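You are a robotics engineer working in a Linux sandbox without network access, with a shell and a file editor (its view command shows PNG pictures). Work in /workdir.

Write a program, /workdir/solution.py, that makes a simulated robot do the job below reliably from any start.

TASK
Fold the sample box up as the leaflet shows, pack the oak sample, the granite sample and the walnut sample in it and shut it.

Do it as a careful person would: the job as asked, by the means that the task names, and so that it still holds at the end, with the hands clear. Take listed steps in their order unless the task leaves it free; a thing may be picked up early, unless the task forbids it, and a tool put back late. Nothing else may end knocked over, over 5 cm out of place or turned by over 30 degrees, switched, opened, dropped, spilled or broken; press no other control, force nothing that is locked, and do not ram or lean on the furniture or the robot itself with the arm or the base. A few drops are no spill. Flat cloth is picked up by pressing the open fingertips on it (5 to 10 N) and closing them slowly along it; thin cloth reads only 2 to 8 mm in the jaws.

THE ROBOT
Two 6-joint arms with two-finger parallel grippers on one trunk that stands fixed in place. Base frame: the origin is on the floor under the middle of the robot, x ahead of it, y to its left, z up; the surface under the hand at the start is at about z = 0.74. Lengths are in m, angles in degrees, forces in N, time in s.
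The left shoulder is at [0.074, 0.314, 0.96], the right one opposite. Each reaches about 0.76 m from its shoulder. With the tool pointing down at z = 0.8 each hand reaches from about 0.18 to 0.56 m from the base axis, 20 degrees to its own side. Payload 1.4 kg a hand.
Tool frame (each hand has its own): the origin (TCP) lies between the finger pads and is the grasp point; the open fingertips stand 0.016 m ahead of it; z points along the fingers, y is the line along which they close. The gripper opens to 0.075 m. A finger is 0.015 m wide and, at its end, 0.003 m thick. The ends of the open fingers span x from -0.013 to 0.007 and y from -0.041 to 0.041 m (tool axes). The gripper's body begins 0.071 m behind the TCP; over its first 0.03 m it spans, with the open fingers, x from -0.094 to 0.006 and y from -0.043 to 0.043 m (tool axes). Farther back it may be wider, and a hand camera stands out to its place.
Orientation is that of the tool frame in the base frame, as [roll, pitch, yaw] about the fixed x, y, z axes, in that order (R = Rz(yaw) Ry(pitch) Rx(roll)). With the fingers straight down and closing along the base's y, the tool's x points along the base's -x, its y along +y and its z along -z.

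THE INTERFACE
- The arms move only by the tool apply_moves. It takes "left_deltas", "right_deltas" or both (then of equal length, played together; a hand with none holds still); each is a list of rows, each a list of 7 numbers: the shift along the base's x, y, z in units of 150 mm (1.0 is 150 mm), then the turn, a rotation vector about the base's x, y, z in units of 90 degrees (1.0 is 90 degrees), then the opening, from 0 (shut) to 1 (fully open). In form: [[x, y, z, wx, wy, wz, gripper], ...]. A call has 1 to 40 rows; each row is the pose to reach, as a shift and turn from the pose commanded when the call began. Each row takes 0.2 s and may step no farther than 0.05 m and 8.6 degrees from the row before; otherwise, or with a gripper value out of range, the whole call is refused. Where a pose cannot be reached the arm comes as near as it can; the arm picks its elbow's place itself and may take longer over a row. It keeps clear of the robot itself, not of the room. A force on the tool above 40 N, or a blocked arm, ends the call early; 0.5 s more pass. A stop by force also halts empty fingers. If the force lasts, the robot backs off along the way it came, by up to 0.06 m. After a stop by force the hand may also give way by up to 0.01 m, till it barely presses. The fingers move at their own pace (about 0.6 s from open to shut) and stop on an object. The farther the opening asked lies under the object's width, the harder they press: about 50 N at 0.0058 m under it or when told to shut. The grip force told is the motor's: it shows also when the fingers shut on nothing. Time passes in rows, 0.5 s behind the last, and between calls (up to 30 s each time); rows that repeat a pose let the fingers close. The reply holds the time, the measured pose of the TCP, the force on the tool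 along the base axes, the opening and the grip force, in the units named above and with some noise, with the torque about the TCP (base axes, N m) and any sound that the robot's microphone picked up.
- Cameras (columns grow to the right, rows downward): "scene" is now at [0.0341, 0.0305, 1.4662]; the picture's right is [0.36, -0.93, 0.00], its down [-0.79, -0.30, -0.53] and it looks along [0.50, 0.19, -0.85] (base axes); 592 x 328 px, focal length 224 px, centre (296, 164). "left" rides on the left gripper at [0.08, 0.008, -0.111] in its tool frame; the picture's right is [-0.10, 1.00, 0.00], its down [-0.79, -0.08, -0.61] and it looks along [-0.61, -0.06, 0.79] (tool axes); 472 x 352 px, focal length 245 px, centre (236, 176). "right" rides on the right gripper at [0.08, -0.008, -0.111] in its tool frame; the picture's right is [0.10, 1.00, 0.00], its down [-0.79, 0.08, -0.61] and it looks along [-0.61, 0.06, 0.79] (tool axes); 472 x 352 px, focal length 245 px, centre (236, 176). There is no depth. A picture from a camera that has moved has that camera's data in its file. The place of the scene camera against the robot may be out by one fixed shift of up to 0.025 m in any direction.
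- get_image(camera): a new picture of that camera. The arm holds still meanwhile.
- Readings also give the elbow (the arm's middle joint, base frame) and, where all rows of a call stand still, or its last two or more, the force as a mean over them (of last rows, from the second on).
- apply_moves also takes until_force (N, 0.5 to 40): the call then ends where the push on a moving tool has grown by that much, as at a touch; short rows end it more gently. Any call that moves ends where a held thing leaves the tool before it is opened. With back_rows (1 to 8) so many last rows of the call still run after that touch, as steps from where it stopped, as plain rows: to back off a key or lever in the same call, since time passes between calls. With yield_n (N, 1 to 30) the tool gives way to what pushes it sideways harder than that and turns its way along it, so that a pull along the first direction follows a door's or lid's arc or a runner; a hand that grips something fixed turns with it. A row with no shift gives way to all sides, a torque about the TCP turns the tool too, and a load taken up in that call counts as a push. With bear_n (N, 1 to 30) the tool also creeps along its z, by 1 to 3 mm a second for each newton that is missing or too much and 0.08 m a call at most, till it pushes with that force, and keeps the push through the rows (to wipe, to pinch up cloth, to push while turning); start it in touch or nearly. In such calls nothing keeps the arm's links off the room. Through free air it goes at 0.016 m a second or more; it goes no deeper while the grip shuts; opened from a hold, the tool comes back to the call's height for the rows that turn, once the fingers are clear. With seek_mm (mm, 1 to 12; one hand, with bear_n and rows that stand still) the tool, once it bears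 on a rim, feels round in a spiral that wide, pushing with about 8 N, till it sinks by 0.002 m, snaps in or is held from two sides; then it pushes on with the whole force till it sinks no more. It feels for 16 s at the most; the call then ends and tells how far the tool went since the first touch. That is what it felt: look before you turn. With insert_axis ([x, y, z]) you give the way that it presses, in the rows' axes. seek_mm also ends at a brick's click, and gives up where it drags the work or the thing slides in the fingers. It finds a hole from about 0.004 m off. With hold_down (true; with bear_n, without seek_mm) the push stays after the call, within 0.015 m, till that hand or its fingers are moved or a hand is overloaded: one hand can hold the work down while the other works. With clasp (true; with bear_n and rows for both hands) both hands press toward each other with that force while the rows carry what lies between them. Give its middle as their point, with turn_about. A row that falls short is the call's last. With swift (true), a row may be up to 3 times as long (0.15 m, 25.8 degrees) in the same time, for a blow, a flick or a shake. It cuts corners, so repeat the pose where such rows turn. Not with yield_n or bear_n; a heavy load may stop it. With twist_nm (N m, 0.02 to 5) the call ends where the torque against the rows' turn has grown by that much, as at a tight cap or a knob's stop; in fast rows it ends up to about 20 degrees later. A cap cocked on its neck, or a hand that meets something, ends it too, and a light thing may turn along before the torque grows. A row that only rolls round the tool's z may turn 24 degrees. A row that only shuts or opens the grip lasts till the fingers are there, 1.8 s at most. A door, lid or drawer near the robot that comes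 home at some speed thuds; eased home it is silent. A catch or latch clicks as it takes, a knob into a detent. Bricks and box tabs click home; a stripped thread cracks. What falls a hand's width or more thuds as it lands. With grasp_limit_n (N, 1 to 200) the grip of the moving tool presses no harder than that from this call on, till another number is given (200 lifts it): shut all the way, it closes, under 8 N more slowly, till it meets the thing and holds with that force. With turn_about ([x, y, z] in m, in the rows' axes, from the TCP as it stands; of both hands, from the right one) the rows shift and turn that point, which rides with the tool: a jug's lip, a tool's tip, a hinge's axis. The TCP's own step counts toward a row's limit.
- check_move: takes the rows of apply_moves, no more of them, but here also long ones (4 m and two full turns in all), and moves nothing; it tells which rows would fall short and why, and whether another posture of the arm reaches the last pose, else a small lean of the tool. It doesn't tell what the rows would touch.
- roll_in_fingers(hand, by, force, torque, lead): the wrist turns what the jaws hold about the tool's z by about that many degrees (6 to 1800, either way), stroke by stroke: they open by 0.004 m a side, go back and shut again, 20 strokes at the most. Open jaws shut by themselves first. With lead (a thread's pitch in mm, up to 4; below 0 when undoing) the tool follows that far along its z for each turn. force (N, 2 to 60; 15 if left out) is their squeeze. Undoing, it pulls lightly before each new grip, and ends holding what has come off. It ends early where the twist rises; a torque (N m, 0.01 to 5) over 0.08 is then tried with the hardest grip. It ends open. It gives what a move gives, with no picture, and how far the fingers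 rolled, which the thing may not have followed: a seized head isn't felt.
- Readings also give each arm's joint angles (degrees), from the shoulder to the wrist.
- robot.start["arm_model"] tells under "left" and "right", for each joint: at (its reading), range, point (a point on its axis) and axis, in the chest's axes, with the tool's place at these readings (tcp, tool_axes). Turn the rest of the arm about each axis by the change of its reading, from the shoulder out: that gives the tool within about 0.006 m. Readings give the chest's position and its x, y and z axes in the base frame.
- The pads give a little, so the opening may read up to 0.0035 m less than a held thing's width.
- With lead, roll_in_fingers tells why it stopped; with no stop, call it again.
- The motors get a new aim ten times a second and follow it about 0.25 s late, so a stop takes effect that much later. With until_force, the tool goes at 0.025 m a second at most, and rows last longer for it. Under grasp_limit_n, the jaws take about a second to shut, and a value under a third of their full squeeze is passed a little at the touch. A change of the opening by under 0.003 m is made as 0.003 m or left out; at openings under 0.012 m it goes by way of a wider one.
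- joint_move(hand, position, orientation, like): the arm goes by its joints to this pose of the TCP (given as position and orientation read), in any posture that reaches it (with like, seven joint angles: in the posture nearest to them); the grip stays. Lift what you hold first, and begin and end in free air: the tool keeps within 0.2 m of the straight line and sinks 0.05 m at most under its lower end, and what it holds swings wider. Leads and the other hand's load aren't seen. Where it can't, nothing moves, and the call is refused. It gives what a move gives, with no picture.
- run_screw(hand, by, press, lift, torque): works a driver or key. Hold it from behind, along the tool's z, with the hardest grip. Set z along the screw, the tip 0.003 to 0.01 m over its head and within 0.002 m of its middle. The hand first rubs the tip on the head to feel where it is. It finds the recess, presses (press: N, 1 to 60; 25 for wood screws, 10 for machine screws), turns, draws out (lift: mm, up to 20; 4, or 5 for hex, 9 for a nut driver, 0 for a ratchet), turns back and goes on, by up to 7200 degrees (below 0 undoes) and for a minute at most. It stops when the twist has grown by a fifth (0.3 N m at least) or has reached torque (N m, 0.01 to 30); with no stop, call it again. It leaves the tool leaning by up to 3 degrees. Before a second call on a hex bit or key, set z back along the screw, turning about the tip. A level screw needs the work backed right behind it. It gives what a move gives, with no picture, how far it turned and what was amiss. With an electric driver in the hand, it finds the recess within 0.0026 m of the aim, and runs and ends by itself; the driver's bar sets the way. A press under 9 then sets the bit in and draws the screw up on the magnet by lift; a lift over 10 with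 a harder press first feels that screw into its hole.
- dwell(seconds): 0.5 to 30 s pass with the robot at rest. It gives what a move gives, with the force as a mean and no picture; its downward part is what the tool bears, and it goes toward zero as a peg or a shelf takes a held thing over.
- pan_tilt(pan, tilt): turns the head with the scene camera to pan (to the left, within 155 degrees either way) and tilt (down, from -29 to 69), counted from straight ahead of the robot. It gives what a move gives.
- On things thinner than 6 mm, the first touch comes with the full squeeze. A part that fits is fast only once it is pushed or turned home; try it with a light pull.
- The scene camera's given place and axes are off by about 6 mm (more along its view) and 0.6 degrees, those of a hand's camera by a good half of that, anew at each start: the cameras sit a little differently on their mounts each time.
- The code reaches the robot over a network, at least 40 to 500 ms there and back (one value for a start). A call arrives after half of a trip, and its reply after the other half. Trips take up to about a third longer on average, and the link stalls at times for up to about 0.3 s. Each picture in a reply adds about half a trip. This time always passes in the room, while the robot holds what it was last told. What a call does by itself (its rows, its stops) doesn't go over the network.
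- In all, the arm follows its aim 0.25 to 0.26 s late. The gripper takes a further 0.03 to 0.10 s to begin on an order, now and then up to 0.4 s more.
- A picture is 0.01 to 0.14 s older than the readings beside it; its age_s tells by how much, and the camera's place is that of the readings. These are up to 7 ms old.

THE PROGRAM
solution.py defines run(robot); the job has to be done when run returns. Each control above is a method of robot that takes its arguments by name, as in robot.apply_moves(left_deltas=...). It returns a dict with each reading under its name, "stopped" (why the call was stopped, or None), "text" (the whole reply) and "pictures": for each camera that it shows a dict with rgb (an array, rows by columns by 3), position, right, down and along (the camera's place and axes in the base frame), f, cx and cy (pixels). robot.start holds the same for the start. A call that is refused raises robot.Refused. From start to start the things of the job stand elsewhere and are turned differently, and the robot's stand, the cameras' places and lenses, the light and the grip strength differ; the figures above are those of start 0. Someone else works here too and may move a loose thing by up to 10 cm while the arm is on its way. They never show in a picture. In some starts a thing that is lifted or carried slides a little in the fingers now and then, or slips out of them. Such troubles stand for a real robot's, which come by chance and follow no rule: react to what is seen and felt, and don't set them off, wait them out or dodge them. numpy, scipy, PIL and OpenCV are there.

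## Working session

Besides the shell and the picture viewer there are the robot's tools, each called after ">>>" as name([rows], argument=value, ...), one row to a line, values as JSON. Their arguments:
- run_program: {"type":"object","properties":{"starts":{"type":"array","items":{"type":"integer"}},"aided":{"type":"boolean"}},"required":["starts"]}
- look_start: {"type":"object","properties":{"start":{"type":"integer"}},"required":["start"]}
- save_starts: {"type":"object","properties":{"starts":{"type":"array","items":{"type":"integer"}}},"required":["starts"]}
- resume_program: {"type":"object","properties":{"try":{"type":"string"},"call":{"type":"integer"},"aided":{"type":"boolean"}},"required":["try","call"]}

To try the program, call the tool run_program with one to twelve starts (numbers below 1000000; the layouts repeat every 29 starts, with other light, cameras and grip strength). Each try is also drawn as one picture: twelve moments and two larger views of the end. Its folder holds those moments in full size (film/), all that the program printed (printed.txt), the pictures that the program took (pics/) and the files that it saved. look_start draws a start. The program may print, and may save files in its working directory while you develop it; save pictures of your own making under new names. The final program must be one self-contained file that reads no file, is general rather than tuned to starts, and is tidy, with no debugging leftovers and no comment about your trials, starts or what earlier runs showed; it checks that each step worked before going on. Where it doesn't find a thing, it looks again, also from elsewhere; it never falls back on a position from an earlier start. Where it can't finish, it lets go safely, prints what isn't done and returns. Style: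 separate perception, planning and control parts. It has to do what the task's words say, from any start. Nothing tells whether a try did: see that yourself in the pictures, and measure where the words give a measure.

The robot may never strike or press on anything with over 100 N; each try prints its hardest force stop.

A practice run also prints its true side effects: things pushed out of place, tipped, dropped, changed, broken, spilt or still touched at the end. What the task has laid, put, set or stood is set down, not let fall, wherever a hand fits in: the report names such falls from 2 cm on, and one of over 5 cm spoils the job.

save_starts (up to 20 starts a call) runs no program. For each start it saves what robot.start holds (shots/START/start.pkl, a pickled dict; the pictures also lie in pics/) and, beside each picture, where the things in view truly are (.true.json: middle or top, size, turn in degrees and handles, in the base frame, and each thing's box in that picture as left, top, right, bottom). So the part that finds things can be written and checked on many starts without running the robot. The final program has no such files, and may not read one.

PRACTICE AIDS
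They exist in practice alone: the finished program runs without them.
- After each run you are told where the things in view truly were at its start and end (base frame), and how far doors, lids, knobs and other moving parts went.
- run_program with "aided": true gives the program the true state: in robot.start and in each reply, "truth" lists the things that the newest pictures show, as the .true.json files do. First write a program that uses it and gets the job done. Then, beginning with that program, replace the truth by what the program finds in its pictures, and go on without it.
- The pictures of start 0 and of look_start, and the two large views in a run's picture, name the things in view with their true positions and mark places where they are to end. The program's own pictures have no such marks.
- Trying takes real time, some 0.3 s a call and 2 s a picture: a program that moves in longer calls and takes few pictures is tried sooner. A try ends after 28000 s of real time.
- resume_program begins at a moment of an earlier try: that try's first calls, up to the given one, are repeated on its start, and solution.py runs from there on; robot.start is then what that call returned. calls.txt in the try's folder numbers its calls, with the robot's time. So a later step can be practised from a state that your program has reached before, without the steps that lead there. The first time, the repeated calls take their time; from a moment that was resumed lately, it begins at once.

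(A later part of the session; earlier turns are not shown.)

View /workdir/v/a.png

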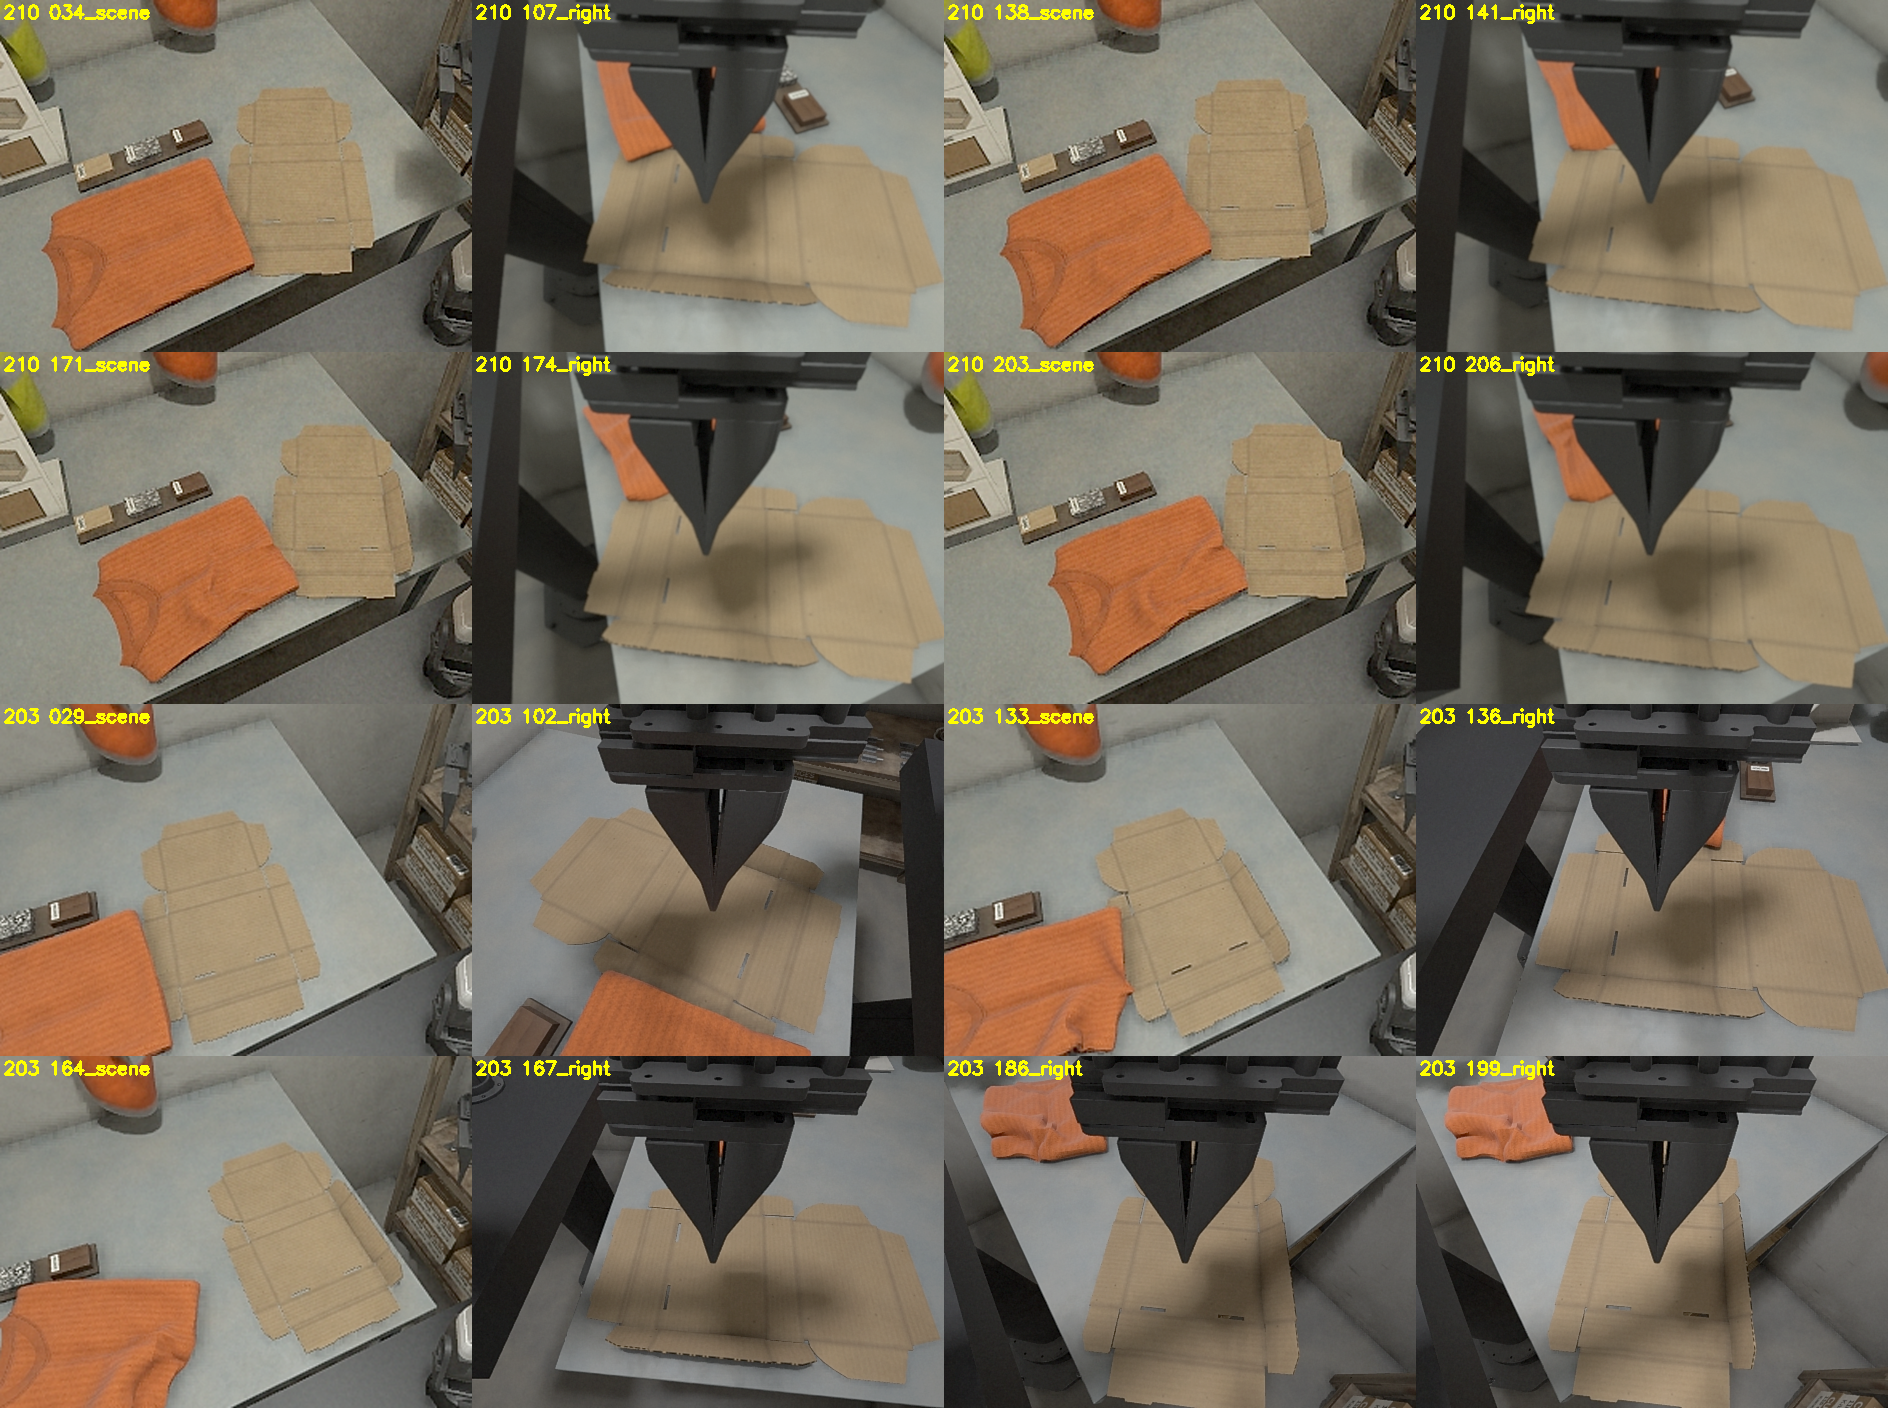

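```bash
cd /workdir; ls -lt exp | head -30; ls -d runs/09* runs/10[0-2]*; for f in $(grep -l -i "shirt\|pin" exp/*.py); do echo "== $f"; cat $f | cut -c1-230; done | head -220
```

```text
total 184
-rw-r--r-- 1 agent agent  1798 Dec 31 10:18 x14.py
-rw-r--r-- 1 agent agent   835 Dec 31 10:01 x13.py
-rw-r--r-- 1 agent agent   414 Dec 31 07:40 x12.py
-rw-r--r-- 1 agent agent  2516 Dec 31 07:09 x11.py
-rw-r--r-- 1 agent agent   170 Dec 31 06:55 x10.py
-rw-r--r-- 1 agent agent   642 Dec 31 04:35 x9.py
-rw-r--r-- 1 agent agent   891 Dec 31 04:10 st.py
-rw-r--r-- 1 agent agent   861 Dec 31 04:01 x8.py
-rw-r--r-- 1 agent agent  3025 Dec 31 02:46 x7.py
-rw-r--r-- 1 agent agent  1377 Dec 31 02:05 x6.py
-rw-r--r-- 1 agent agent    92 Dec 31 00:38 x5.py
-rw-r--r-- 1 agent agent  1252 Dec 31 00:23 x4.py
-rw-r--r-- 1 agent agent   182 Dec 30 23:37 x1.py
-rw-r--r-- 1 agent agent   538 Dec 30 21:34 x3.py
-rw-r--r-- 1 agent agent   577 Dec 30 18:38 x2.py
-rw-r--r-- 1 agent agent   370 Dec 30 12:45 r.py
-rw-r--r-- 1 agent agent  1974 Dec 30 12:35 s4.py
-rw-r--r-- 1 agent agent  3240 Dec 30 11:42 s3.py
-rw-r--r-- 1 agent agent   242 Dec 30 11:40 k3.py
-rw-r--r-- 1 agent agent  4009 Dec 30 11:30 s2.py
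-rw-r--r-- 1 agent agent  1264 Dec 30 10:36 k2.py
-rw-r--r-- 1 agent agent 14565 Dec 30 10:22 s1.py
-rw-r--r-- 1 agent agent   622 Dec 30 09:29 k1.py
-rw-r--r-- 1 agent agent   861 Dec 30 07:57 lay.py
-rw-r--r-- 1 agent agent   255 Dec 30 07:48 k0.py
-rw-r--r-- 1 agent agent  1349 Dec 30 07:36 g1.py
-rw-r--r-- 1 agent agent  1215 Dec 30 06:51 c2.py
-rw-r--r-- 1 agent agent  1467 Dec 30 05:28 c1.py
-rw-r--r-- 1 agent agent  1044 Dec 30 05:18 e15.py
runs/090_start124
runs/091_start124
runs/092_start124
runs/093_start124
runs/094_start124
runs/095_start124
runs/096_start124
runs/097_start124
runs/098_start124
runs/099_start101
runs/099_start116
runs/099_start123
runs/099_start130
runs/099_start145
runs/099_start152
runs/099_start174
runs/099_start29
runs/100_start101
runs/100_start116
runs/100_start123
runs/100_start128
runs/100_start133
runs/100_start135
runs/100_start137
runs/100_start139
runs/100_start141
runs/100_start146
runs/100_start147
runs/100_start174
runs/101_start116
runs/102_start116
== exp/lay.py
import json,glob,numpy as np
LAY={}
for n in range(29):
    T={}
    for f in glob.glob(f'/workdir/shots/{n}/**/*.true.json',recursive=True):
        j=json.load(open(f));j=j if isinstance(j,list) else j.get('things',j)
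        for t in j: T[t['name']]=t
    sh=[t for k,t in T.items() if 'shirt' in k];S=[T[k+' sample'] for k in ('oak','granite','walnut') if k+' sample' in T]
    c=T['granite sample']['centre'];a=np.radians((T['granite sample']['yaw']+90)%180-90);d=np.array([-np.sin(a),np.cos(a)])
    end=np.array(c[:2])-.15*d;b=T['sample box']
    LAY[n]=dict(shirt=sh[0]['centre'] if sh else None,end=end,mid=c[:2],box=b['centre'][:2],yaw=b['yaw']+90,byaw=np.degrees(a))
if __name__=='__main__':
    for n,l in LAY.items(): print(n,'shirt',l['shirt'] and l['shirt'][:2],'board end',l['end'].round(2),round(l['byaw']),'box',np.round(l['box'],2),l['yaw'])
== exp/s1.py
def att(yaw=0,lean=0,pit=0): return turn(Z,yaw)@turn(X,lean)@turn(Y,-pit)@DOWN
def hand(B,u,v,h,yaw=0,lean=0,pit=0): return B@shift(u,v,h)@att(yaw,lean,pit)
def aim(T,gap=0,finger=0,F=(0,0,0),M=(0,0,0),grip=None):
    """fingertip at T; finger=+1/-1: that finger's inner face"""
    C=T@shift(0,-finger*gap/2,-16);F=np.array(F,float)
    return Aim(C,gap/75 if grip is None else grip,F,np.array(M,float)+np.cross(T[:3,3]-C[:3,3],F))
def up(T,h): return shift(0,0,h)@T
def rise(a,h,g=None): return Aim(up(a.aim.T,h),g)
VIEWS={'right':[(-60,0,130,0,0,0),(-30,-130,100,0,55,25),(-20,110,110,0,-50,30),(0,-60,140,85,0,0),(0,40,140,-85,0,0),(60,-30,130,30,10,30),(-60,-50,100,-40,-10,10),(20,0,150,10,25,5)],
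 'left':[(-40,130,140,-60,0,25),(-60,100,110,-90,0,30),(-100,80,120,-20,-30,15),(0,140,130,-100,20,35),(-100,60,100,0,-35,10),(40,130,110,-50,0,45),(-60,180,180,-60,0,15),(20,130,110,30,-45,0),(-60,100,100,-140,35,0)]}
def calib(g,a,B,slack):
    pics=[];B0=pose(B[:3,3])
    for w in VIEWS[a.name]:
        for k in (0,1,2,3):
            T=hand(B0,*w);T[:3,3]+=.03*k*unit((a.chain.point[0]-T[:3,3])*[1,1,0])
            try: g.swing({a:Aim(T,1)});break
            except Trouble as e: pass
        else: print('skip',w);continue
        pics.append(g.image(a.name))
    g.swing({a:Aim(PARK[a.name])})
    g.note['B']=calibrate(a,pics,B,slack);g.save();return g.note['B']
def true_angles(g): return {k:g.truth['sample box '+n]['now'] for k,n in TRUE.items() if 'sample box '+n in g.truth}
def state(g,cams=('scene',),peek=False):
    pics=[g.image(c) for c in cams];A=true_angles(g)
    if peek: return
    b=g.truth['sample box'];Bt=pose([*b['centre'][:2],TABLE])@turn(Z,b['yaw']+90)
    f=fit(pics,g.note.get('gauge',np.eye(4))@Bt,A,box=(4,4,.3,.1,.1,1),reaches=(6,4,3,2,2));g.note['B']=f.B;g.save()
    return f.B,A
def survey(g,T):
    g.swing({g.R:Aim(T,1)});return state(g,('right',))
def park(g,*arms): g.swing({a:Aim(PARK[a.name]) for a in arms})
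def drag(g,B,goal,N=7):
    R=g.R;p0=B[:3,3]+.003*Z;d=np.r_[goal-p0[:2],0];T0=pose(p0)@att(0,0,8);T1=pose(d)@T0;F=-N*Z+.45*N*unit(d)
    g.swing({R:aim(up(T0,70),0)})
    g.move({R:[aim(up(T0,8),0),aim(T0,0),aim(T0,0,F=-N*Z)]},step=15);g.log('pressed',R)
    g.move({R:[aim(T0,0,F=F),aim(T1,0,F=F)]},step=12)
    g.log('dragged',R)
    g.move({R:[aim(T1,0,F=-N*Z),aim(T1,0),aim(up(T1,80),0)]})
def leaning(arm,p,lean,flip=1):
    az=np.degrees(np.arctan2(*(p-arm.chain.point[0])[1::-1]))
    return pose(p)@turn(Z,az)@turn(Y,-lean)@turn(Z,90*flip)@DOWN
def hold(g,arm,T,force=15):
    g.swing({arm:aim(up(T,80),0)})
    g.move({arm:[aim(up(T,8),0),aim(T,0),aim(T,0,F=(0,0,-force))]},step=15)
def let_go(g,arm,h=90):
    g.move({arm:[Aim(arm.aim.T),rise(arm,h)]});park(g,arm)
def crease_left(g,B,top=86):
    L,R=g.L,g.R;v=B[:3,1]
    hold(g,L,leaning(L,apply(B,[0,.118,.004]),35),9);g.log('hold',L)
    T=lambda y,h=0: hand(B,0,y,h,0,5,0)
    g.swing({R:aim(T(-170,50),75,-1)})
    g.move({R:[aim(T(-163,8),75,-1),aim(T(-163),75,-1,F=-3*Z),aim(T(-151),75,-1,F=-3*Z+1.5*v),aim(T(-151),75,-1,F=5.5*v-3*Z)]},step=12,hold=2);g.log('push',R)
    def P(a,push,depth,lean,pit,lift=2):
        H=B@turn(X,-a,(0,101.5,1.5))
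        return aim(pose(apply(H,[0,-.151,0]),B[:3,:3])@att(0,lean,pit)@shift(0,0,depth),75,-1,F=push*H[:3,1]+np.interp(a,[5,25],[.5,1])*lift*H[:3,2])
    f=np.interp
    W=lambda a,push:P(a,push,0,f(a,[40,80],[5,-6]),f(a,[40,80],[0,24]))
    g.move({R:[W(a,f(a,[20,45],[5.5,4.5])) for a in range(4,81,4)]},step=45,hold=1);state(g,peek=1);g.log('up',R,L)
    g.move({R:[W(a,f(a,[15,45],[1.5,4.5])) for a in range(76,3,-6)]+[aim(T(-175,25),75,-1)]},step=45);state(g,peek=1);g.log('down',R,L)
    b=g.truth['sample box'];t=np.degrees(np.arcsin((b['centre'][2]-.7415)/.1015));print('t',t)
    V=lambda a,push=0,lift=2:P(a,push,22,35,f(a,[15,54],[0,15]),lift)
    t=max(t,5)
    g.move({R:[Aim(shift(*(-30*v))@V(t,0,0).T),V(t,0,0),V(t,1,1)]+[V(a,f(a,[t,35],[2,0])) for a in np.linspace(t,54,10)[1:]]},step=25,hold=2);state(g,peek=1);g.log('hooked',R,L)
    def G(a,gap=0,k=1):
        H=B@turn(X,-a,(0,101.5,1.5))
        return aim(pose(apply(H,[0,-.127,0]),B[:3,:3])@att(0,88-a,f(a,[15,54,80],[0,15,25])),gap,-1,F=1.7*k*H[:3,2]+f(a,[54,70],[0,2])*H[:3,1])
    g.move({R:[G(54,75)]+[G(54,x) for x in (60,45,30,15,0)]},hold=3);state(g,peek=1);g.log('pinch',R,L)
    g.move({R:[G(a) for a in range(58,top+1,4)]},hold=2);state(g,peek=1);g.log('top',R,L)
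    g.move({R:[G(a,0,(a-45)/(top-45)) for a in range(top,44,-4)]},hold=2)
    let_go(g,L);state(g,peek=1);g.log('held',R)
def carry(g,C):
    R=g.R
    G=lambda h,a=35:aim(up(side_grip(C,-1,a,25),h))
    g.move({R:[G(70)]},step=15,deg=4);state(g,peek=1);g.log('over',R)
    g.move({R:[G(0)]},step=15);g.note['B']=C;state(g);g.log('down',R);print(offset(inverse(C)@g.box()).round(1))
def side_grip(B,s,a,r,pit=28,hand_angle=None):
    T=frame(B,{('side',s):a},('side',s))@shift(0,s*(101.5+r),1.5)
    return pose(T[:3,3],B[:3,:3])@att(0,-s*(90-(a if hand_angle is None else hand_angle)),pit)
def turn_side(g,B,s,a0,top,r):
    R=g.R;ax=B[:3,0]*s
    def P(a,k=1,**kw): return aim(side_grip(B,s,a,r),**{**dict(gap=0,F=(0,0,-6*k),M=ax*k*min(.35,.1+(a-a0)/100)),**kw})
    g.move({R:[P(a) for a in np.linspace(a0,top,20)]},hold=3);state(g,peek=1);g.log('turned',R)
    rest=.65*(top-25)+5
    g.move({R:[P(a,k) for a,k in zip(np.linspace(top,rest,8),np.linspace(1,0,8))]+[P(rest,0,gap=25)]},hold=2)
    g.move({R:[rise(R,80)]});state(g);g.log('free',R)
def begin(g):
    L,R=g.L,g.R
    g.head(-25,55);park(g,L,R)
    p=g.image('scene');Bt=g.box();B=calib(g,R,Bt,10)
    g.note['gauge']=pose(B[:3,3]-Bt[:3,3])
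    f=fit([p],B,{},box=[1e-3]*6,reaches=(15,10,6,4,3,2,2));g.note['scene']=inverse(p.T)@f.cameras[0];print('scene',offset(g.note['scene']).round(1),f.share)
    return B
def run1(robot):
    g=Rig(robot);L,R=g.L,g.R
    B=begin(g)
    drag(g,B,np.array([.41,-.31]),10);park(g,R)
    B,A=state(g);B1,A=survey(g,hand(B,-40,0,170));print('scene vs hand',offset(inverse(B)@B1).round(1));B=B1;park(g,R)
    g.log('there');B=calib(g,L,B,.7)
    crease_left(g,B)
def fork_side(g,B,s,a,r=25):
    R=g.R;G=side_grip(B,s,a,r,hand_angle=max(a,35))
    g.swing({R:aim(up(G@shift(0,0,-45),30),26)})
    g.move({R:[aim(G@shift(0,0,-45),26),aim(G,26)]},hold=1);g.log('fork',R)
    g.move({R:[aim(G,0)]},hold=4);g.log('pinch',R)
def grip(point,z,x): return pose(np.array(point)/1000,np.c_[x,np.cross(z,x),z])
def place(x,y,yaw): return pose([x,y,TABLE])@turn(Z,yaw)
def yaw_of(B): return np.degrees(np.arctan2(B[1,0],B[0,0]))
def take(g,arm,G,gap=26,back=50,then=None):
    g.swing({arm:aim(up(G@shift(0,0,-back),30),gap)})
    g.move({arm:[aim(G@shift(0,0,-back),gap),aim(G,gap)]},hold=1)
    g.move({arm:[aim(G if then is None else then,gap),aim(G if then is None else then,0)]},hold=4)
def leave(g,arm,G,gap=26,back=60):
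    g.move({arm:[aim(G,gap)]},hold=3);g.move({arm:[aim(G@shift(0,0,-back),gap)]})
def slide(g,B,A,goals,s=-1):
    R=g.R;G=frame(np.eye(4),A,('side',s))@grip((30,s*125,1.5),-s*Y,-X)
    take(g,R,B@G);g.log('took',R)
    g.move({R:[aim(up(C@G,1)) for C in goals]},step=15,deg=4,hold=2);g.log('slid',R)
    leave(g,R,goals[-1]@G)
def tilted(arm,T,deg):
    d=unit((arm.chain.point[0]-T[:3,3])*[1,1,0])
    return pose(T[:3,3],turn(np.cross(Z,d),deg)[:3,:3]@T[:3,:3])
def feasible(arm,aims):
    q=arm.chain.search(aims[0].T,arm.qa,.05)[0]
    for a in aims:
        q,e=arm.chain.solve(a.T,q,.05)
        if e>.002: return False
    return True
def fold_ear(g,B,A,k,top,r=42,h=27):
    R=g.R;end=1 if k[0]=='back ear' else -1;s=k[1]
    S=frame(B,A,('side',s));G=S@grip((end*73.2,s*(100+h),1.5),-s*Y,-end*X)   # x: along the wall into the tray
    finger=1 if G[:3,1]@S[:3,2]>0 else -1
    def P(e,tilt,clear=7,k=1):
        c,n=np.cos(np.radians(e)),np.sin(np.radians(e))
        along=-r*c-1.5*n;inward=r*n-1.5*c-np.interp(e,[60,95],[6,0])
        gap=max(inward+1.5+clear,4)
        f=k*.14*max(e-A[k0]+10,0)/130/(r/1000)*(n*G[:3,0]+c*S[:3,2]*np.interp(clear,[0,3],[c>0,1]))
        return aim(tilted(R,G@shift(along-7,finger*inward,0),tilt),gap,finger,F=f)
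    k0=k
    for tilt in (0,4,8,12,16,20):
        first=P(A[k]-14,tilt,k=0)
        way=[P(e,tilt,np.interp(e,[110,140],[7,0])) for e in np.linspace(A[k],top,22)]
        if feasible(R,[Aim(up(first.T,45))]+way): break
    else: raise Trouble('no reach for ear')
    g.swing({R:Aim(up(first.T,45),first.g)});g.settle(R)
    g.move({R:[first]});g.log(f'ear {tilt}',R)
    g.move({R:way},hold=4);state(g,peek=1);g.log('over',R)
    back=[P(e,tilt,-1.5,k) for e,k in zip(np.linspace(top-10,95,6),np.linspace(.8,0,6))]+[P(80,tilt,8,0)]
    g.move({R:back+[Aim(up(back[-1].T,45))]});R.bias=np.zeros(6)
def roll_aim(B,phi,pair,lean,gap,r=36,k=1,push=0,down=0):
    """tip of the inner finger on the inner wall's outer face"""
    F=frame(np.eye(4),{'front':phi,'top':pair/2,'inner':pair/2},'inner');p=apply(F,[-(132.4+r)/1000,0,0])
    n=F[:3,2];t=-F[:3,0];w=-frame(np.eye(4),{'front':phi},'front')[:3,0]
    return p,n,t,w
def roll_front(g,B,peek=()):
    R=g.R;u=B[:3,0]
    def H(p,lean): return B@pose(p)@turn(Z,-90)@att(0,lean,np.interp(lean,[0,20],[8,22]))
    def W(phi,pair,lean,gap,N,T,r=36,thick=3,extra=(0,0,0),depth=0):
        p,n,t,w=roll_aim(B,phi,pair,lean,gap,r)
        return aim(H(p,lean)@shift(0,-thick,depth),gap,1,F=B[:3,:3]@(N*n+T*t+np.array(extra)))
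    def E(phi,pair,lean,N,T,out=0):
        p,n,t,w=roll_aim(B,phi,pair,lean,60,48+out)
        return aim(H(p,lean)@shift(0,-5.5,12),60,1,F=B[:3,:3]@(N*n+T*t))
    e=E(0,0,20,0,0,15)
    g.swing({R:Aim(up(e.T,40),e.g)})
    g.move({R:[e,E(0,0,20,0,0),E(0,0,20,0,-5.5)]},step=15,hold=2);g.log('edge',R)
    g.move({R:[E(p,p*.8,20,.0026*p*1.0/.06,-np.interp(p,[0,25,45],[5.5,5,2])) for p in range(3,46,3)]},step=30,hold=1);state(g,peek=1);g.log('lifted',R)
    def V(u,z,lean,gap,fu,fz): return aim(H(np.array([u,0,z])/1000,lean),gap,1,F=B[:3,:3]@[fu,0,fz])
    way=[W(phi,pair,lean,gap,N,T,thick=np.interp(phi+pair,[100,180,230],[3,1.5,0])) for phi,pair,lean,gap,N,T in [(52,45,20,60,2.8,.5),(62,55,20,60,3.4,1),(75,72,20,60,4.4,1)]]
    for part in (way+[V(-46,61,16,52,1.5,-6)],[V(-47,50,6,39,.5,-9),V(-48,40,0,34,-1.5,-9)],[V(-48,20,0,34,-3,-7),V(-48,7,0,34,-3,-5)]):
        g.move({R:part},step=6,hold=1);state(g,peek=1);g.log('roll',R)
    G=H(np.array([-.0731,0,.008]),0)
    g.move({R:[aim(G,6,F=-3*Z),aim(G,0,F=-3*Z)]},step=3,hold=5);state(g,peek=1);g.log('squeezed',R)
    leave(g,R,G,gap=40)
def press_side(g,B,s,a0,top,force):
    R=g.R;inward=-s*B[:3,1]
    def P(a,k=1,off=0):
        S=frame(B,{('side',s):a},('side',s))
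        if a<133: p=apply(S,[0,s*.1505,0])-(.007+off/1000)*inward-.0075*Z
        else: p=apply(S,[0,s*.140,0])
        slant=np.interp(a,[125,150],[20,8]);M=np.interp(a,[a0,145,top],[0,.45,force*.038]) if top>146 else .0065*(a-a0)
        F=k*max(M,0)/((.049 if a<133 else .0385)*np.sin(np.radians(max(a-90+slant,12))))
        return aim(pose(p-.005*inward,B[:3,:3])@att(-90*s,0,0),30,F=F*(np.sin(np.radians(slant))*inward-np.cos(np.radians(slant))*Z))
    first=P(a0,0,6)
    g.swing({R:Aim(up(first.T,40),first.g)})
    g.move({R:[first]+[P(a) for a in np.linspace(a0,top,18)]},hold=3);state(g,peek=1);g.log('pressed',R)
    g.move({R:[P(a,k) for a,k in zip(np.linspace(top,90,9),[1,.7,.7,.7,.7,.6,.5,.3,0])]+[P(85,0,6),Aim(up(P(85,0,6).T,40))]})
def turn_side(g,B,s,a0,top=163,r=32,press=22,cap=135):
    R=g.R;ax=B[:3,0]*s;f=np.interp
    def P(a,k=1,gap=0):
        F=f(a,[a0,110,cap],[4,6,12])*k
        return aim(side_grip(B,s,a,r),gap,F=-F*Z,M=ax*k*(min(.38,.1+(a-a0)/120)-F*r/1000*max(0,-np.cos(np.radians(a)))))
    def Q(a,F):
        T=side_grip(B,s,a,r,hand_angle=cap);n=frame(B,{('side',s):a},('side',s))[:3,2]
        return aim(pose(-.0015*n)@T,12,-1 if T[:3,1]@n>0 else 1,F=-F*Z)
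    g.move({R:[P(a) for a in np.linspace(a0,cap,16)]},hold=2);g.log('turned',R)
    g.move({R:[Q(cap,14)]*3+[Q(a,f(a,[cap,top],[14,press])) for a in np.linspace(cap,top,8)]},hold=3);state(g,peek=1);g.log('pressed',R)
    g.move({R:[Q(a,f(a,[cap,top-4,top],[9,12,press])) for a in np.linspace(top,cap,6)]+[P(cap,.7)]},hold=3)
    rest=top-66
    g.move({R:[P(a,k) for a,k in zip(np.linspace(cap,rest,8),np.linspace(.7,0,8))]+[P(rest,0,gap=25)]},hold=2)
    g.move({R:[rise(R,80)]});state(g);g.log('free',R)
def close_side(g,B,s,top=161,xi=43,press=26,u=0,wait=0):
    R=g.R;f=np.interp;inward=-s*B[:3,1];t=np.tan(np.radians(180-top));lam=np.radians(35)
    last=(.1+t*xi)/(np.sin(lam)+t*np.cos(lam))-2.5
    def P(gap,F=0,push=0,dx=0,dz=0):
        T=hand(B,u,s*(101.5-xi-dx),3+dz,0,s*f(gap,[25,70],[35,22]),18)
```

```bash
cd /workdir; md5sum solution.py; for f in exp/x11.py exp/x12.py exp/x13.py; do echo "== $f"; cut -c1-200 $f; done; tail -25 runs/101_start116/printed.txt; tail runs/102_start116/printed.txt; for r in 099_start101 100_start101 100_start123 100_start116 099_start130; do echo == $r; tail -n 6 runs/$r/printed.txt | cut -c1-200; done
```

```text
e8fd39bfdaf099c05c68a3ca27adca39  solution.py
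== exp/x11.py
import os
def ticket(name):
    for i in range(99):
        try: os.close(os.open(f'/workdir/v/tick_{name}_{i}',os.O_CREAT|os.O_EXCL));return i
        except FileExistsError: pass
def report(job,what):
    job.rig.picture();t=D['truth'];n=[k for k in t if 'shirt' in k][0];r,l=job.right,job.left
    e=t.get('sample box left front ear',{})
    say(what,'shirt',np.round(np.array(t[n]['centre'])*1000)[:2],'box',np.round(np.array(t['sample box']['centre'])*1000)[:2],t['sample box']['yaw'],'ear',e.get('now'),
        'r',np.round((r.T-r.last.aim.T)[:3,3]*1000),np.round(r.load[:3]),'l',np.round((l.T-l.last.aim.T)[:3,3]*1000),np.round(l.load[:3]),f'{time.time()-T0:.0f}s',loud=True)
def shirt_test(job,v,point):
    rig,L,R=job.rig,job.left,job.right;b=job.bench
    say('variant',v,'point',point*1000,'edge',b.shirt,b.shirt_front,loud=True)
    x=np.clip(point[0],b.shirt_front+0.04,b.shirt_back-0.04)
    def pins(w):
        for pitch in (15,25,5,35):
            T=on_table(x,point[1]+0.025)@shift(z=8)@attitude(-90,0,pitch)
            yield [Stroke([tips(up(T,70),w),tips(up(T,32),w)]),Stroke([tips(T,w),tips(T,w,-28*Z)],15,1)]
    def takes(box):
        outward=35*cos(box.angles['side',-1])
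        for pitch in (0,-15,15,-30):
            grip=box.pose@shift(30,-101.5-outward,22)@attitude(pitch=pitch)
            yield take_strokes(grip,50)+[Stroke([tips(shift(y=-100)@grip)])]
    plan=job.approach(R,takes);rig.perform(R,plan[:2]);grip=plan[1].aims[-1].T@shift(z=TIP)
    way=unit((grip[:3,3]-point)*[1,1,0]-0.1*Y);report(job,'taken')
    if v in (0,1,3):
        plan=rig.choose(L,pins(0 if v!=1 else 50));rig.travel(L,plan[0].aims[0],100);L.trim();rig.perform(L,plan);report(job,'pinned')
    about=point*1000
    if v in (0,1):
        for d in (25,50,75,100):
            rig.move({R:[tips(pose(way*d/1000)@grip)]},13,0);report(job,f'pull{d}')
    else:
        for d in ((10,20,30,40) if v==2 else (25,50,75)):
            rig.move({R:[tips(pose(way*d/1000)@turn(Z,a,about)@grip) for a in ((9,-9,9,-9,0) if v==2 else (6,-6,0))]},25,0);report(job,f'wiggle{d}')
    if v!=2: rig.move({L:[lifted(L.last.aim,50)]},25,0);report(job,'unpinned')
    rig.move({R:[Aim(shift(y=-25)@R.last.aim.T,0)]},13,0);report(job,'further')
    raise Late()
def fold_far_side(job):
    job.fold_flap(('side', -1), 132, 56, 0, -1, 0)
    point=under_shirt(job.box,job.bench)
    k=int(round(job.bench.shirt*20+10))
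    shirt_test(job,(0,1,2,3)[ticket(str(k))%4],point)
Job.fold_far_side=fold_far_side
LIMIT=[1100,1100]
== exp/x12.py
@wrapped(Rig,'move')
def _(old,s,paths,*a,**k):
    old(s,paths,*a,**k)
    if len(paths)==2 and D['step']==1: say('tug',*[f"{np.round((a.T-a.last.aim.T)[:3,3]*1000)} {np.round(a.load[:3])}" for a in paths],loud=True)
@wrapped(Job,'free_from_shirt')
def _(old,s):
    old(s)
    if s.tucked: say('freed',s.bench.shirt,[np.round(np.array(t['centre'])*1000) for n,t in D['truth'].items() if 'shirt' in n],loud=True)
== exp/x13.py
def peek(s,tag):
    s.rig.picture()
    sh=[np.round(np.array(t['centre'])*1000) for n,t in D['truth'].items() if 'shirt' in n];b=D['truth']['sample box']
    say(tag,'shirt',sh[0],'box',np.round(np.array(b['centre'])*1000),round(b['yaw']),'lag',np.round((s.right.T-s.right.last.aim.T)[:3,3]*1000),np.round(s.right.load[:3]),f'{time.time()-T0:.0f}s',loud=
def flick(s,aim):
    arm=s.right;row=arm.straight_rows([aim],48)[-1]
    r=s.rig.call('apply_moves',right_deltas=arm.deltas([row]*3),swift=True);arm.last=row
def take_blank(s):
    point=under_shirt(s.box,s.bench)
    *take,tug=s.approach(s.right,lambda box:tug_plans(box,s.bench,point));s.rig.perform(s.right,take)
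    return take[-1].aims[-1],point
def go(s,g,x,y,z=0,step=15,yaw=0):
    s.rig.move({s.right:[Aim(shift(x,y,z)@turn(Z,yaw,1000*g.T[:3,3])@g.T,0)]},step,2)
[97] taken shirt [386. 224. 751.] box [417. -67. 742.] -96 lag [3. 5. 4.] [-2. -1.  5.] 633s
[99] in 25 shirt [386. 224. 751.] box [416. -56. 742.] -97 lag [ 2. -4.  5.] [-3. -3.  3.] 657s
[101] flicked shirt [386. 224. 751.] box [ 426. -187.  742.] -98 lag [10.  0.  5.] [5. 1. 2.] 686s
[103] out shirt [386. 224. 751.] box [ 420. -202.  742.] -96 lag [7. 8. 5.] [4. 3. 3.] 711s
[105] in shirt [386. 224. 751.] box [ 417. -162.  742.] -97 lag [ 3. -4.  5.] [-2. -3.  4.] 746s
[107] along shirt [386. 224. 751.] box [ 367. -154.  745.] -98 lag [17.  3.  6.] [6. 0. 5.] 793s
[109] out shirt [386. 224. 751.] box [ 351. -208.  742.] -97 lag [ 5. 12.  5.] [-2.  3.  4.] 838s
[109] LATE in 1
1@91 838s
[98] axes [ 0.7  6.7 -7.4] [ 0.   5.  -8.7]
[101] 14 [ 2. -6. -0.] [-5. 13.  1.] g47 [-4.  3.  9.] [-1. -8. 32.] g76 179s
[102] 20 [ 1. -5.  2.] [-6. 19.  1.] g73 [-3.  6. 10.] [  1. -15.  31.] g76 229s
[103] 26 [  4. -25.  -2.] [-4. 13.  3.] g76 [-3. 15. 12.] [  3. -18.  32.] g84 285s
[104] says: stopped in row 3 (left hand): the force on the tool passed its limit at 49 N (the readings are from after the stop); the commanded pose is now the measured one
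[110] LATE in 1
1@91 509s
== 099_start101
[25] calibration 10 None
[27] TROUBLE the right hand sees the blank unclearly ['get_ready:1841']
[27] GAVE UP in 0 the right hand sees the blank unclearly
0@0 42s
== 100_start101
[78] tug [4. 7. 5.] [-2.  3.  2.] [-7.  5. -4.] [-1. -4. 18.]
[79] tug [3. 3. 4.] [-1. -0. -2.] [-7.  2. -5.] [-1.  1. 27.]
[87] search at 0.366 -0.348 -22 off [ 0.6 -0. ] 0.4 t0
[93] freed -0.086 [array([336.,  69., 751.])]
[534] LATE in 5
0@0 1@27 2@156 3@241 4@309 5@398 2142s
== 100_start123
[132] says: stopped in row 16 (left hand): the arm was blocked; the commanded pose is now the measured one
[133] tug [-1. -4.  2.] [-2.  4.  1.] [  3. -29.  -5.] [-2. -4. 19.]
[143] search at 0.415 -0.247 -26 off [-0.2 -2.8] 0.5 t0 S- 67/63
[159] says: stopped in row 16 (left hand): the arm was blocked; the commanded pose is now the measured one
[160] LATE in 1
0@0 1@27 2118s
== 100_start116
[126] tug [-5. 52.  7.] [-4. 13.  2.] [ 2. -6. -8.] [-0. -5. 15.]
[127] tug [-2.  9.  3.] [-5.  0.  1.] [ 1. -9. -9.] [-1. -1. 23.]
[135] search at 0.405 -0.151 -7 off [ 1.3 -0.5] 0.3 t1
[151] tug [-8. 52.  7.] [-5. 14.  2.] [ 3. -6. -9.] [ 0. -7. 14.]
[152] LATE in 1
0@0 1@25 2100s
== 099_start130
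[80] pull75 shirt [335.  65.] box [ 373. -285.] -111.0 ear -11.9 r [-4. 42.  4.] [-4. 11.  4.] l [-7.  1. -5.] [ 1.  0. 25.] 470s
[82] pull100 shirt [335.  64.] box [ 379. -359.] -112.0 ear 0.5 r [-2.  4.  1.] [-4.  2.  1.] l [-6.  1. -5.] [ 0. -1. 26.] 532s
[84] unpinned shirt [333.  65.] box [ 379. -360.] -112.0 ear 0.5 r [-2.  2.  1.] [-4.  2.  2.] l [-1. -0.  1.] [-0.  0. -3.] 607s
[86] further shirt [333.  65.] box [ 380. -380.] -112.0 ear 0.5 r [-2.  5.  1.] [-4.  4.  1.] l [-2. -1.  1.] [-0. -0. -2.] 614s
[86] LATE in 1
0@0 1@27 614s
```

```bash
cd /workdir; ls runs/101_start116/pics | tail -20 | tr '\n' ' '; cat runs/101_start116/printed.txt | head; tail -5 runs/101_start116/solution.py | cut -c1-400; python3 - <<'P'
import glob,os,cv2,numpy as np
fs=sorted(glob.glob('runs/101_start116/pics/*scene.png'),key=lambda f:int(os.path.basename(f).split('_')[0]))[-8:]
ims=[cv2.resize(cv2.imread(f)[40:300,60:410],(472,352),interpolation=cv2.INTER_CUBIC) for f in fs]
for i,f in zip(ims,fs): cv2.putText(i,os.path.basename(f),(3,18),0,0.6,(0,255,255),2)
while len(ims)%4: ims.append(ims[0]*0)
cv2.imwrite('v/a.png',np.vstack([np.hstack(ims[k:k+4]) for k in range(0,len(ims),4)]))
P
python3 exp/lay.py
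```

```text
116_right.json 116_right.png 120_right.json 120_right.png 123_scene.json 123_scene.png 125_scene.json 125_scene.png 127_scene.json 127_scene.png 129_scene.json 129_scene.png 131_scene.json 131_scene.png 133_scene.json 133_scene.png 135_scene.json 135_scene.png [97] taken shirt [386. 224. 751.] box [417. -67. 742.] -96 lag [3. 5. 4.] [-2. -1.  5.] 633s
[99] in 25 shirt [386. 224. 751.] box [416. -56. 742.] -97 lag [ 2. -4.  5.] [-3. -3.  3.] 657s
[101] flicked shirt [386. 224. 751.] box [ 426. -187.  742.] -98 lag [10.  0.  5.] [5. 1. 2.] 686s
[103] out shirt [386. 224. 751.] box [ 420. -202.  742.] -96 lag [7. 8. 5.] [4. 3. 3.] 711s
[105] in shirt [386. 224. 751.] box [ 417. -162.  742.] -97 lag [ 3. -4.  5.] [-2. -3.  4.] 746s
[107] along shirt [386. 224. 751.] box [ 367. -154.  745.] -98 lag [17.  3.  6.] [6. 0. 5.] 793s
[109] out shirt [386. 224. 751.] box [ 351. -208.  742.] -97 lag [ 5. 12.  5.] [-2.  3.  4.] 838s
[109] LATE in 1
1@91 838s
    go(s,g,0,-80);peek(s,'in')
    go(s,g,-70,-80);peek(s,'along')
    go(s,g,-70,-150);peek(s,'out')
    raise Late()
Job.free_from_shirt=_f
0 shirt [0.387, 0.223] board end [0.57 0.13] -5 box [ 0.41 -0.08] -7.0
1 shirt [0.437, 0.073] board end [ 0.68 -0.12] 0 box [ 0.47 -0.3 ] -12.0
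2 shirt [0.437, 0.073] board end [ 0.67 -0.12] 2 box [ 0.45 -0.3 ] -36.0
3 shirt [0.337, 0.173] board end [ 0.54 -0.03] -2 box [ 0.44 -0.26] -20.0
4 shirt [0.387, 0.173] board end [ 0.59 -0.02] 2 box [ 0.46 -0.2 ] 10.0
5 shirt None board end [ 0.53 -0.17] -1 box [ 0.34 -0.36] 10.0
6 shirt [0.387, 0.173] board end [0.57 0.02] 0 box [ 0.4  -0.19] -25.0
7 shirt None board end [ 0.66 -0.11] 1 box [ 0.42 -0.23] -24.0
8 shirt [0.337, 0.173] board end [0.55 0.02] 3 box [ 0.41 -0.18] -18.0
9 shirt None board end [ 0.63 -0.03] 18 box [ 0.32 -0.21] -7.0
10 shirt [0.337, 0.223] board end [0.56 0.03] -7 box [ 0.4  -0.21] -25.0
11 shirt [0.337, 0.073] board end [ 0.53 -0.11] -2 box [ 0.44 -0.33] 9.0
12 shirt [0.337, 0.173] board end [ 0.55 -0.03] -2 box [ 0.45 -0.27] -19.0
13 shirt [0.337, 0.073] board end [ 0.58 -0.13] 6 box [ 0.4  -0.34] 9.0
14 shirt None board end [ 0.54 -0.12] -10 box [ 0.37 -0.26] -22.0
15 shirt [0.337, 0.123] board end [ 0.59 -0.07] 8 box [ 0.41 -0.22] -8.0
16 shirt [0.387, 0.073] board end [ 0.57 -0.08] 0 box [ 0.46 -0.27] -19.0
17 shirt [0.437, 0.223] board end [0.62 0.03] -2 box [ 0.45 -0.13] -30.0
18 shirt [0.387, 0.173] board end [0.6  0.01] 6 box [ 0.49 -0.2 ] -35.0
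19 shirt None board end [ 0.55 -0.12] -3 box [ 0.31 -0.26] -17.0
20 shirt None board end [ 0.57 -0.04] -1 box [ 0.42 -0.23] -19.0
21 shirt [0.337, 0.073] board end [ 0.53 -0.06] 1 box [ 0.44 -0.37] -23.0
22 shirt [0.337, 0.223] board end [0.54 0.03] -12 box [ 0.4 -0.2] -37.0
23 shirt None board end [ 0.54 -0.07] -1 box [ 0.45 -0.28] 1.0
24 shirt None board end [ 0.58 -0.03] 1 box [ 0.38 -0.15] -29.0
25 shirt None board end [ 0.56 -0.07] -2 box [ 0.43 -0.27] 6.0
26 shirt [0.337, 0.123] board end [ 0.62 -0.07] 10 box [ 0.4  -0.27] -2.0
27 shirt [0.337, 0.173] board end [ 0.59 -0.03] 0 box [ 0.41 -0.26] -11.0
28 shirt None board end [ 0.53 -0.01] 1 box [ 0.45 -0.28] 2.0
```

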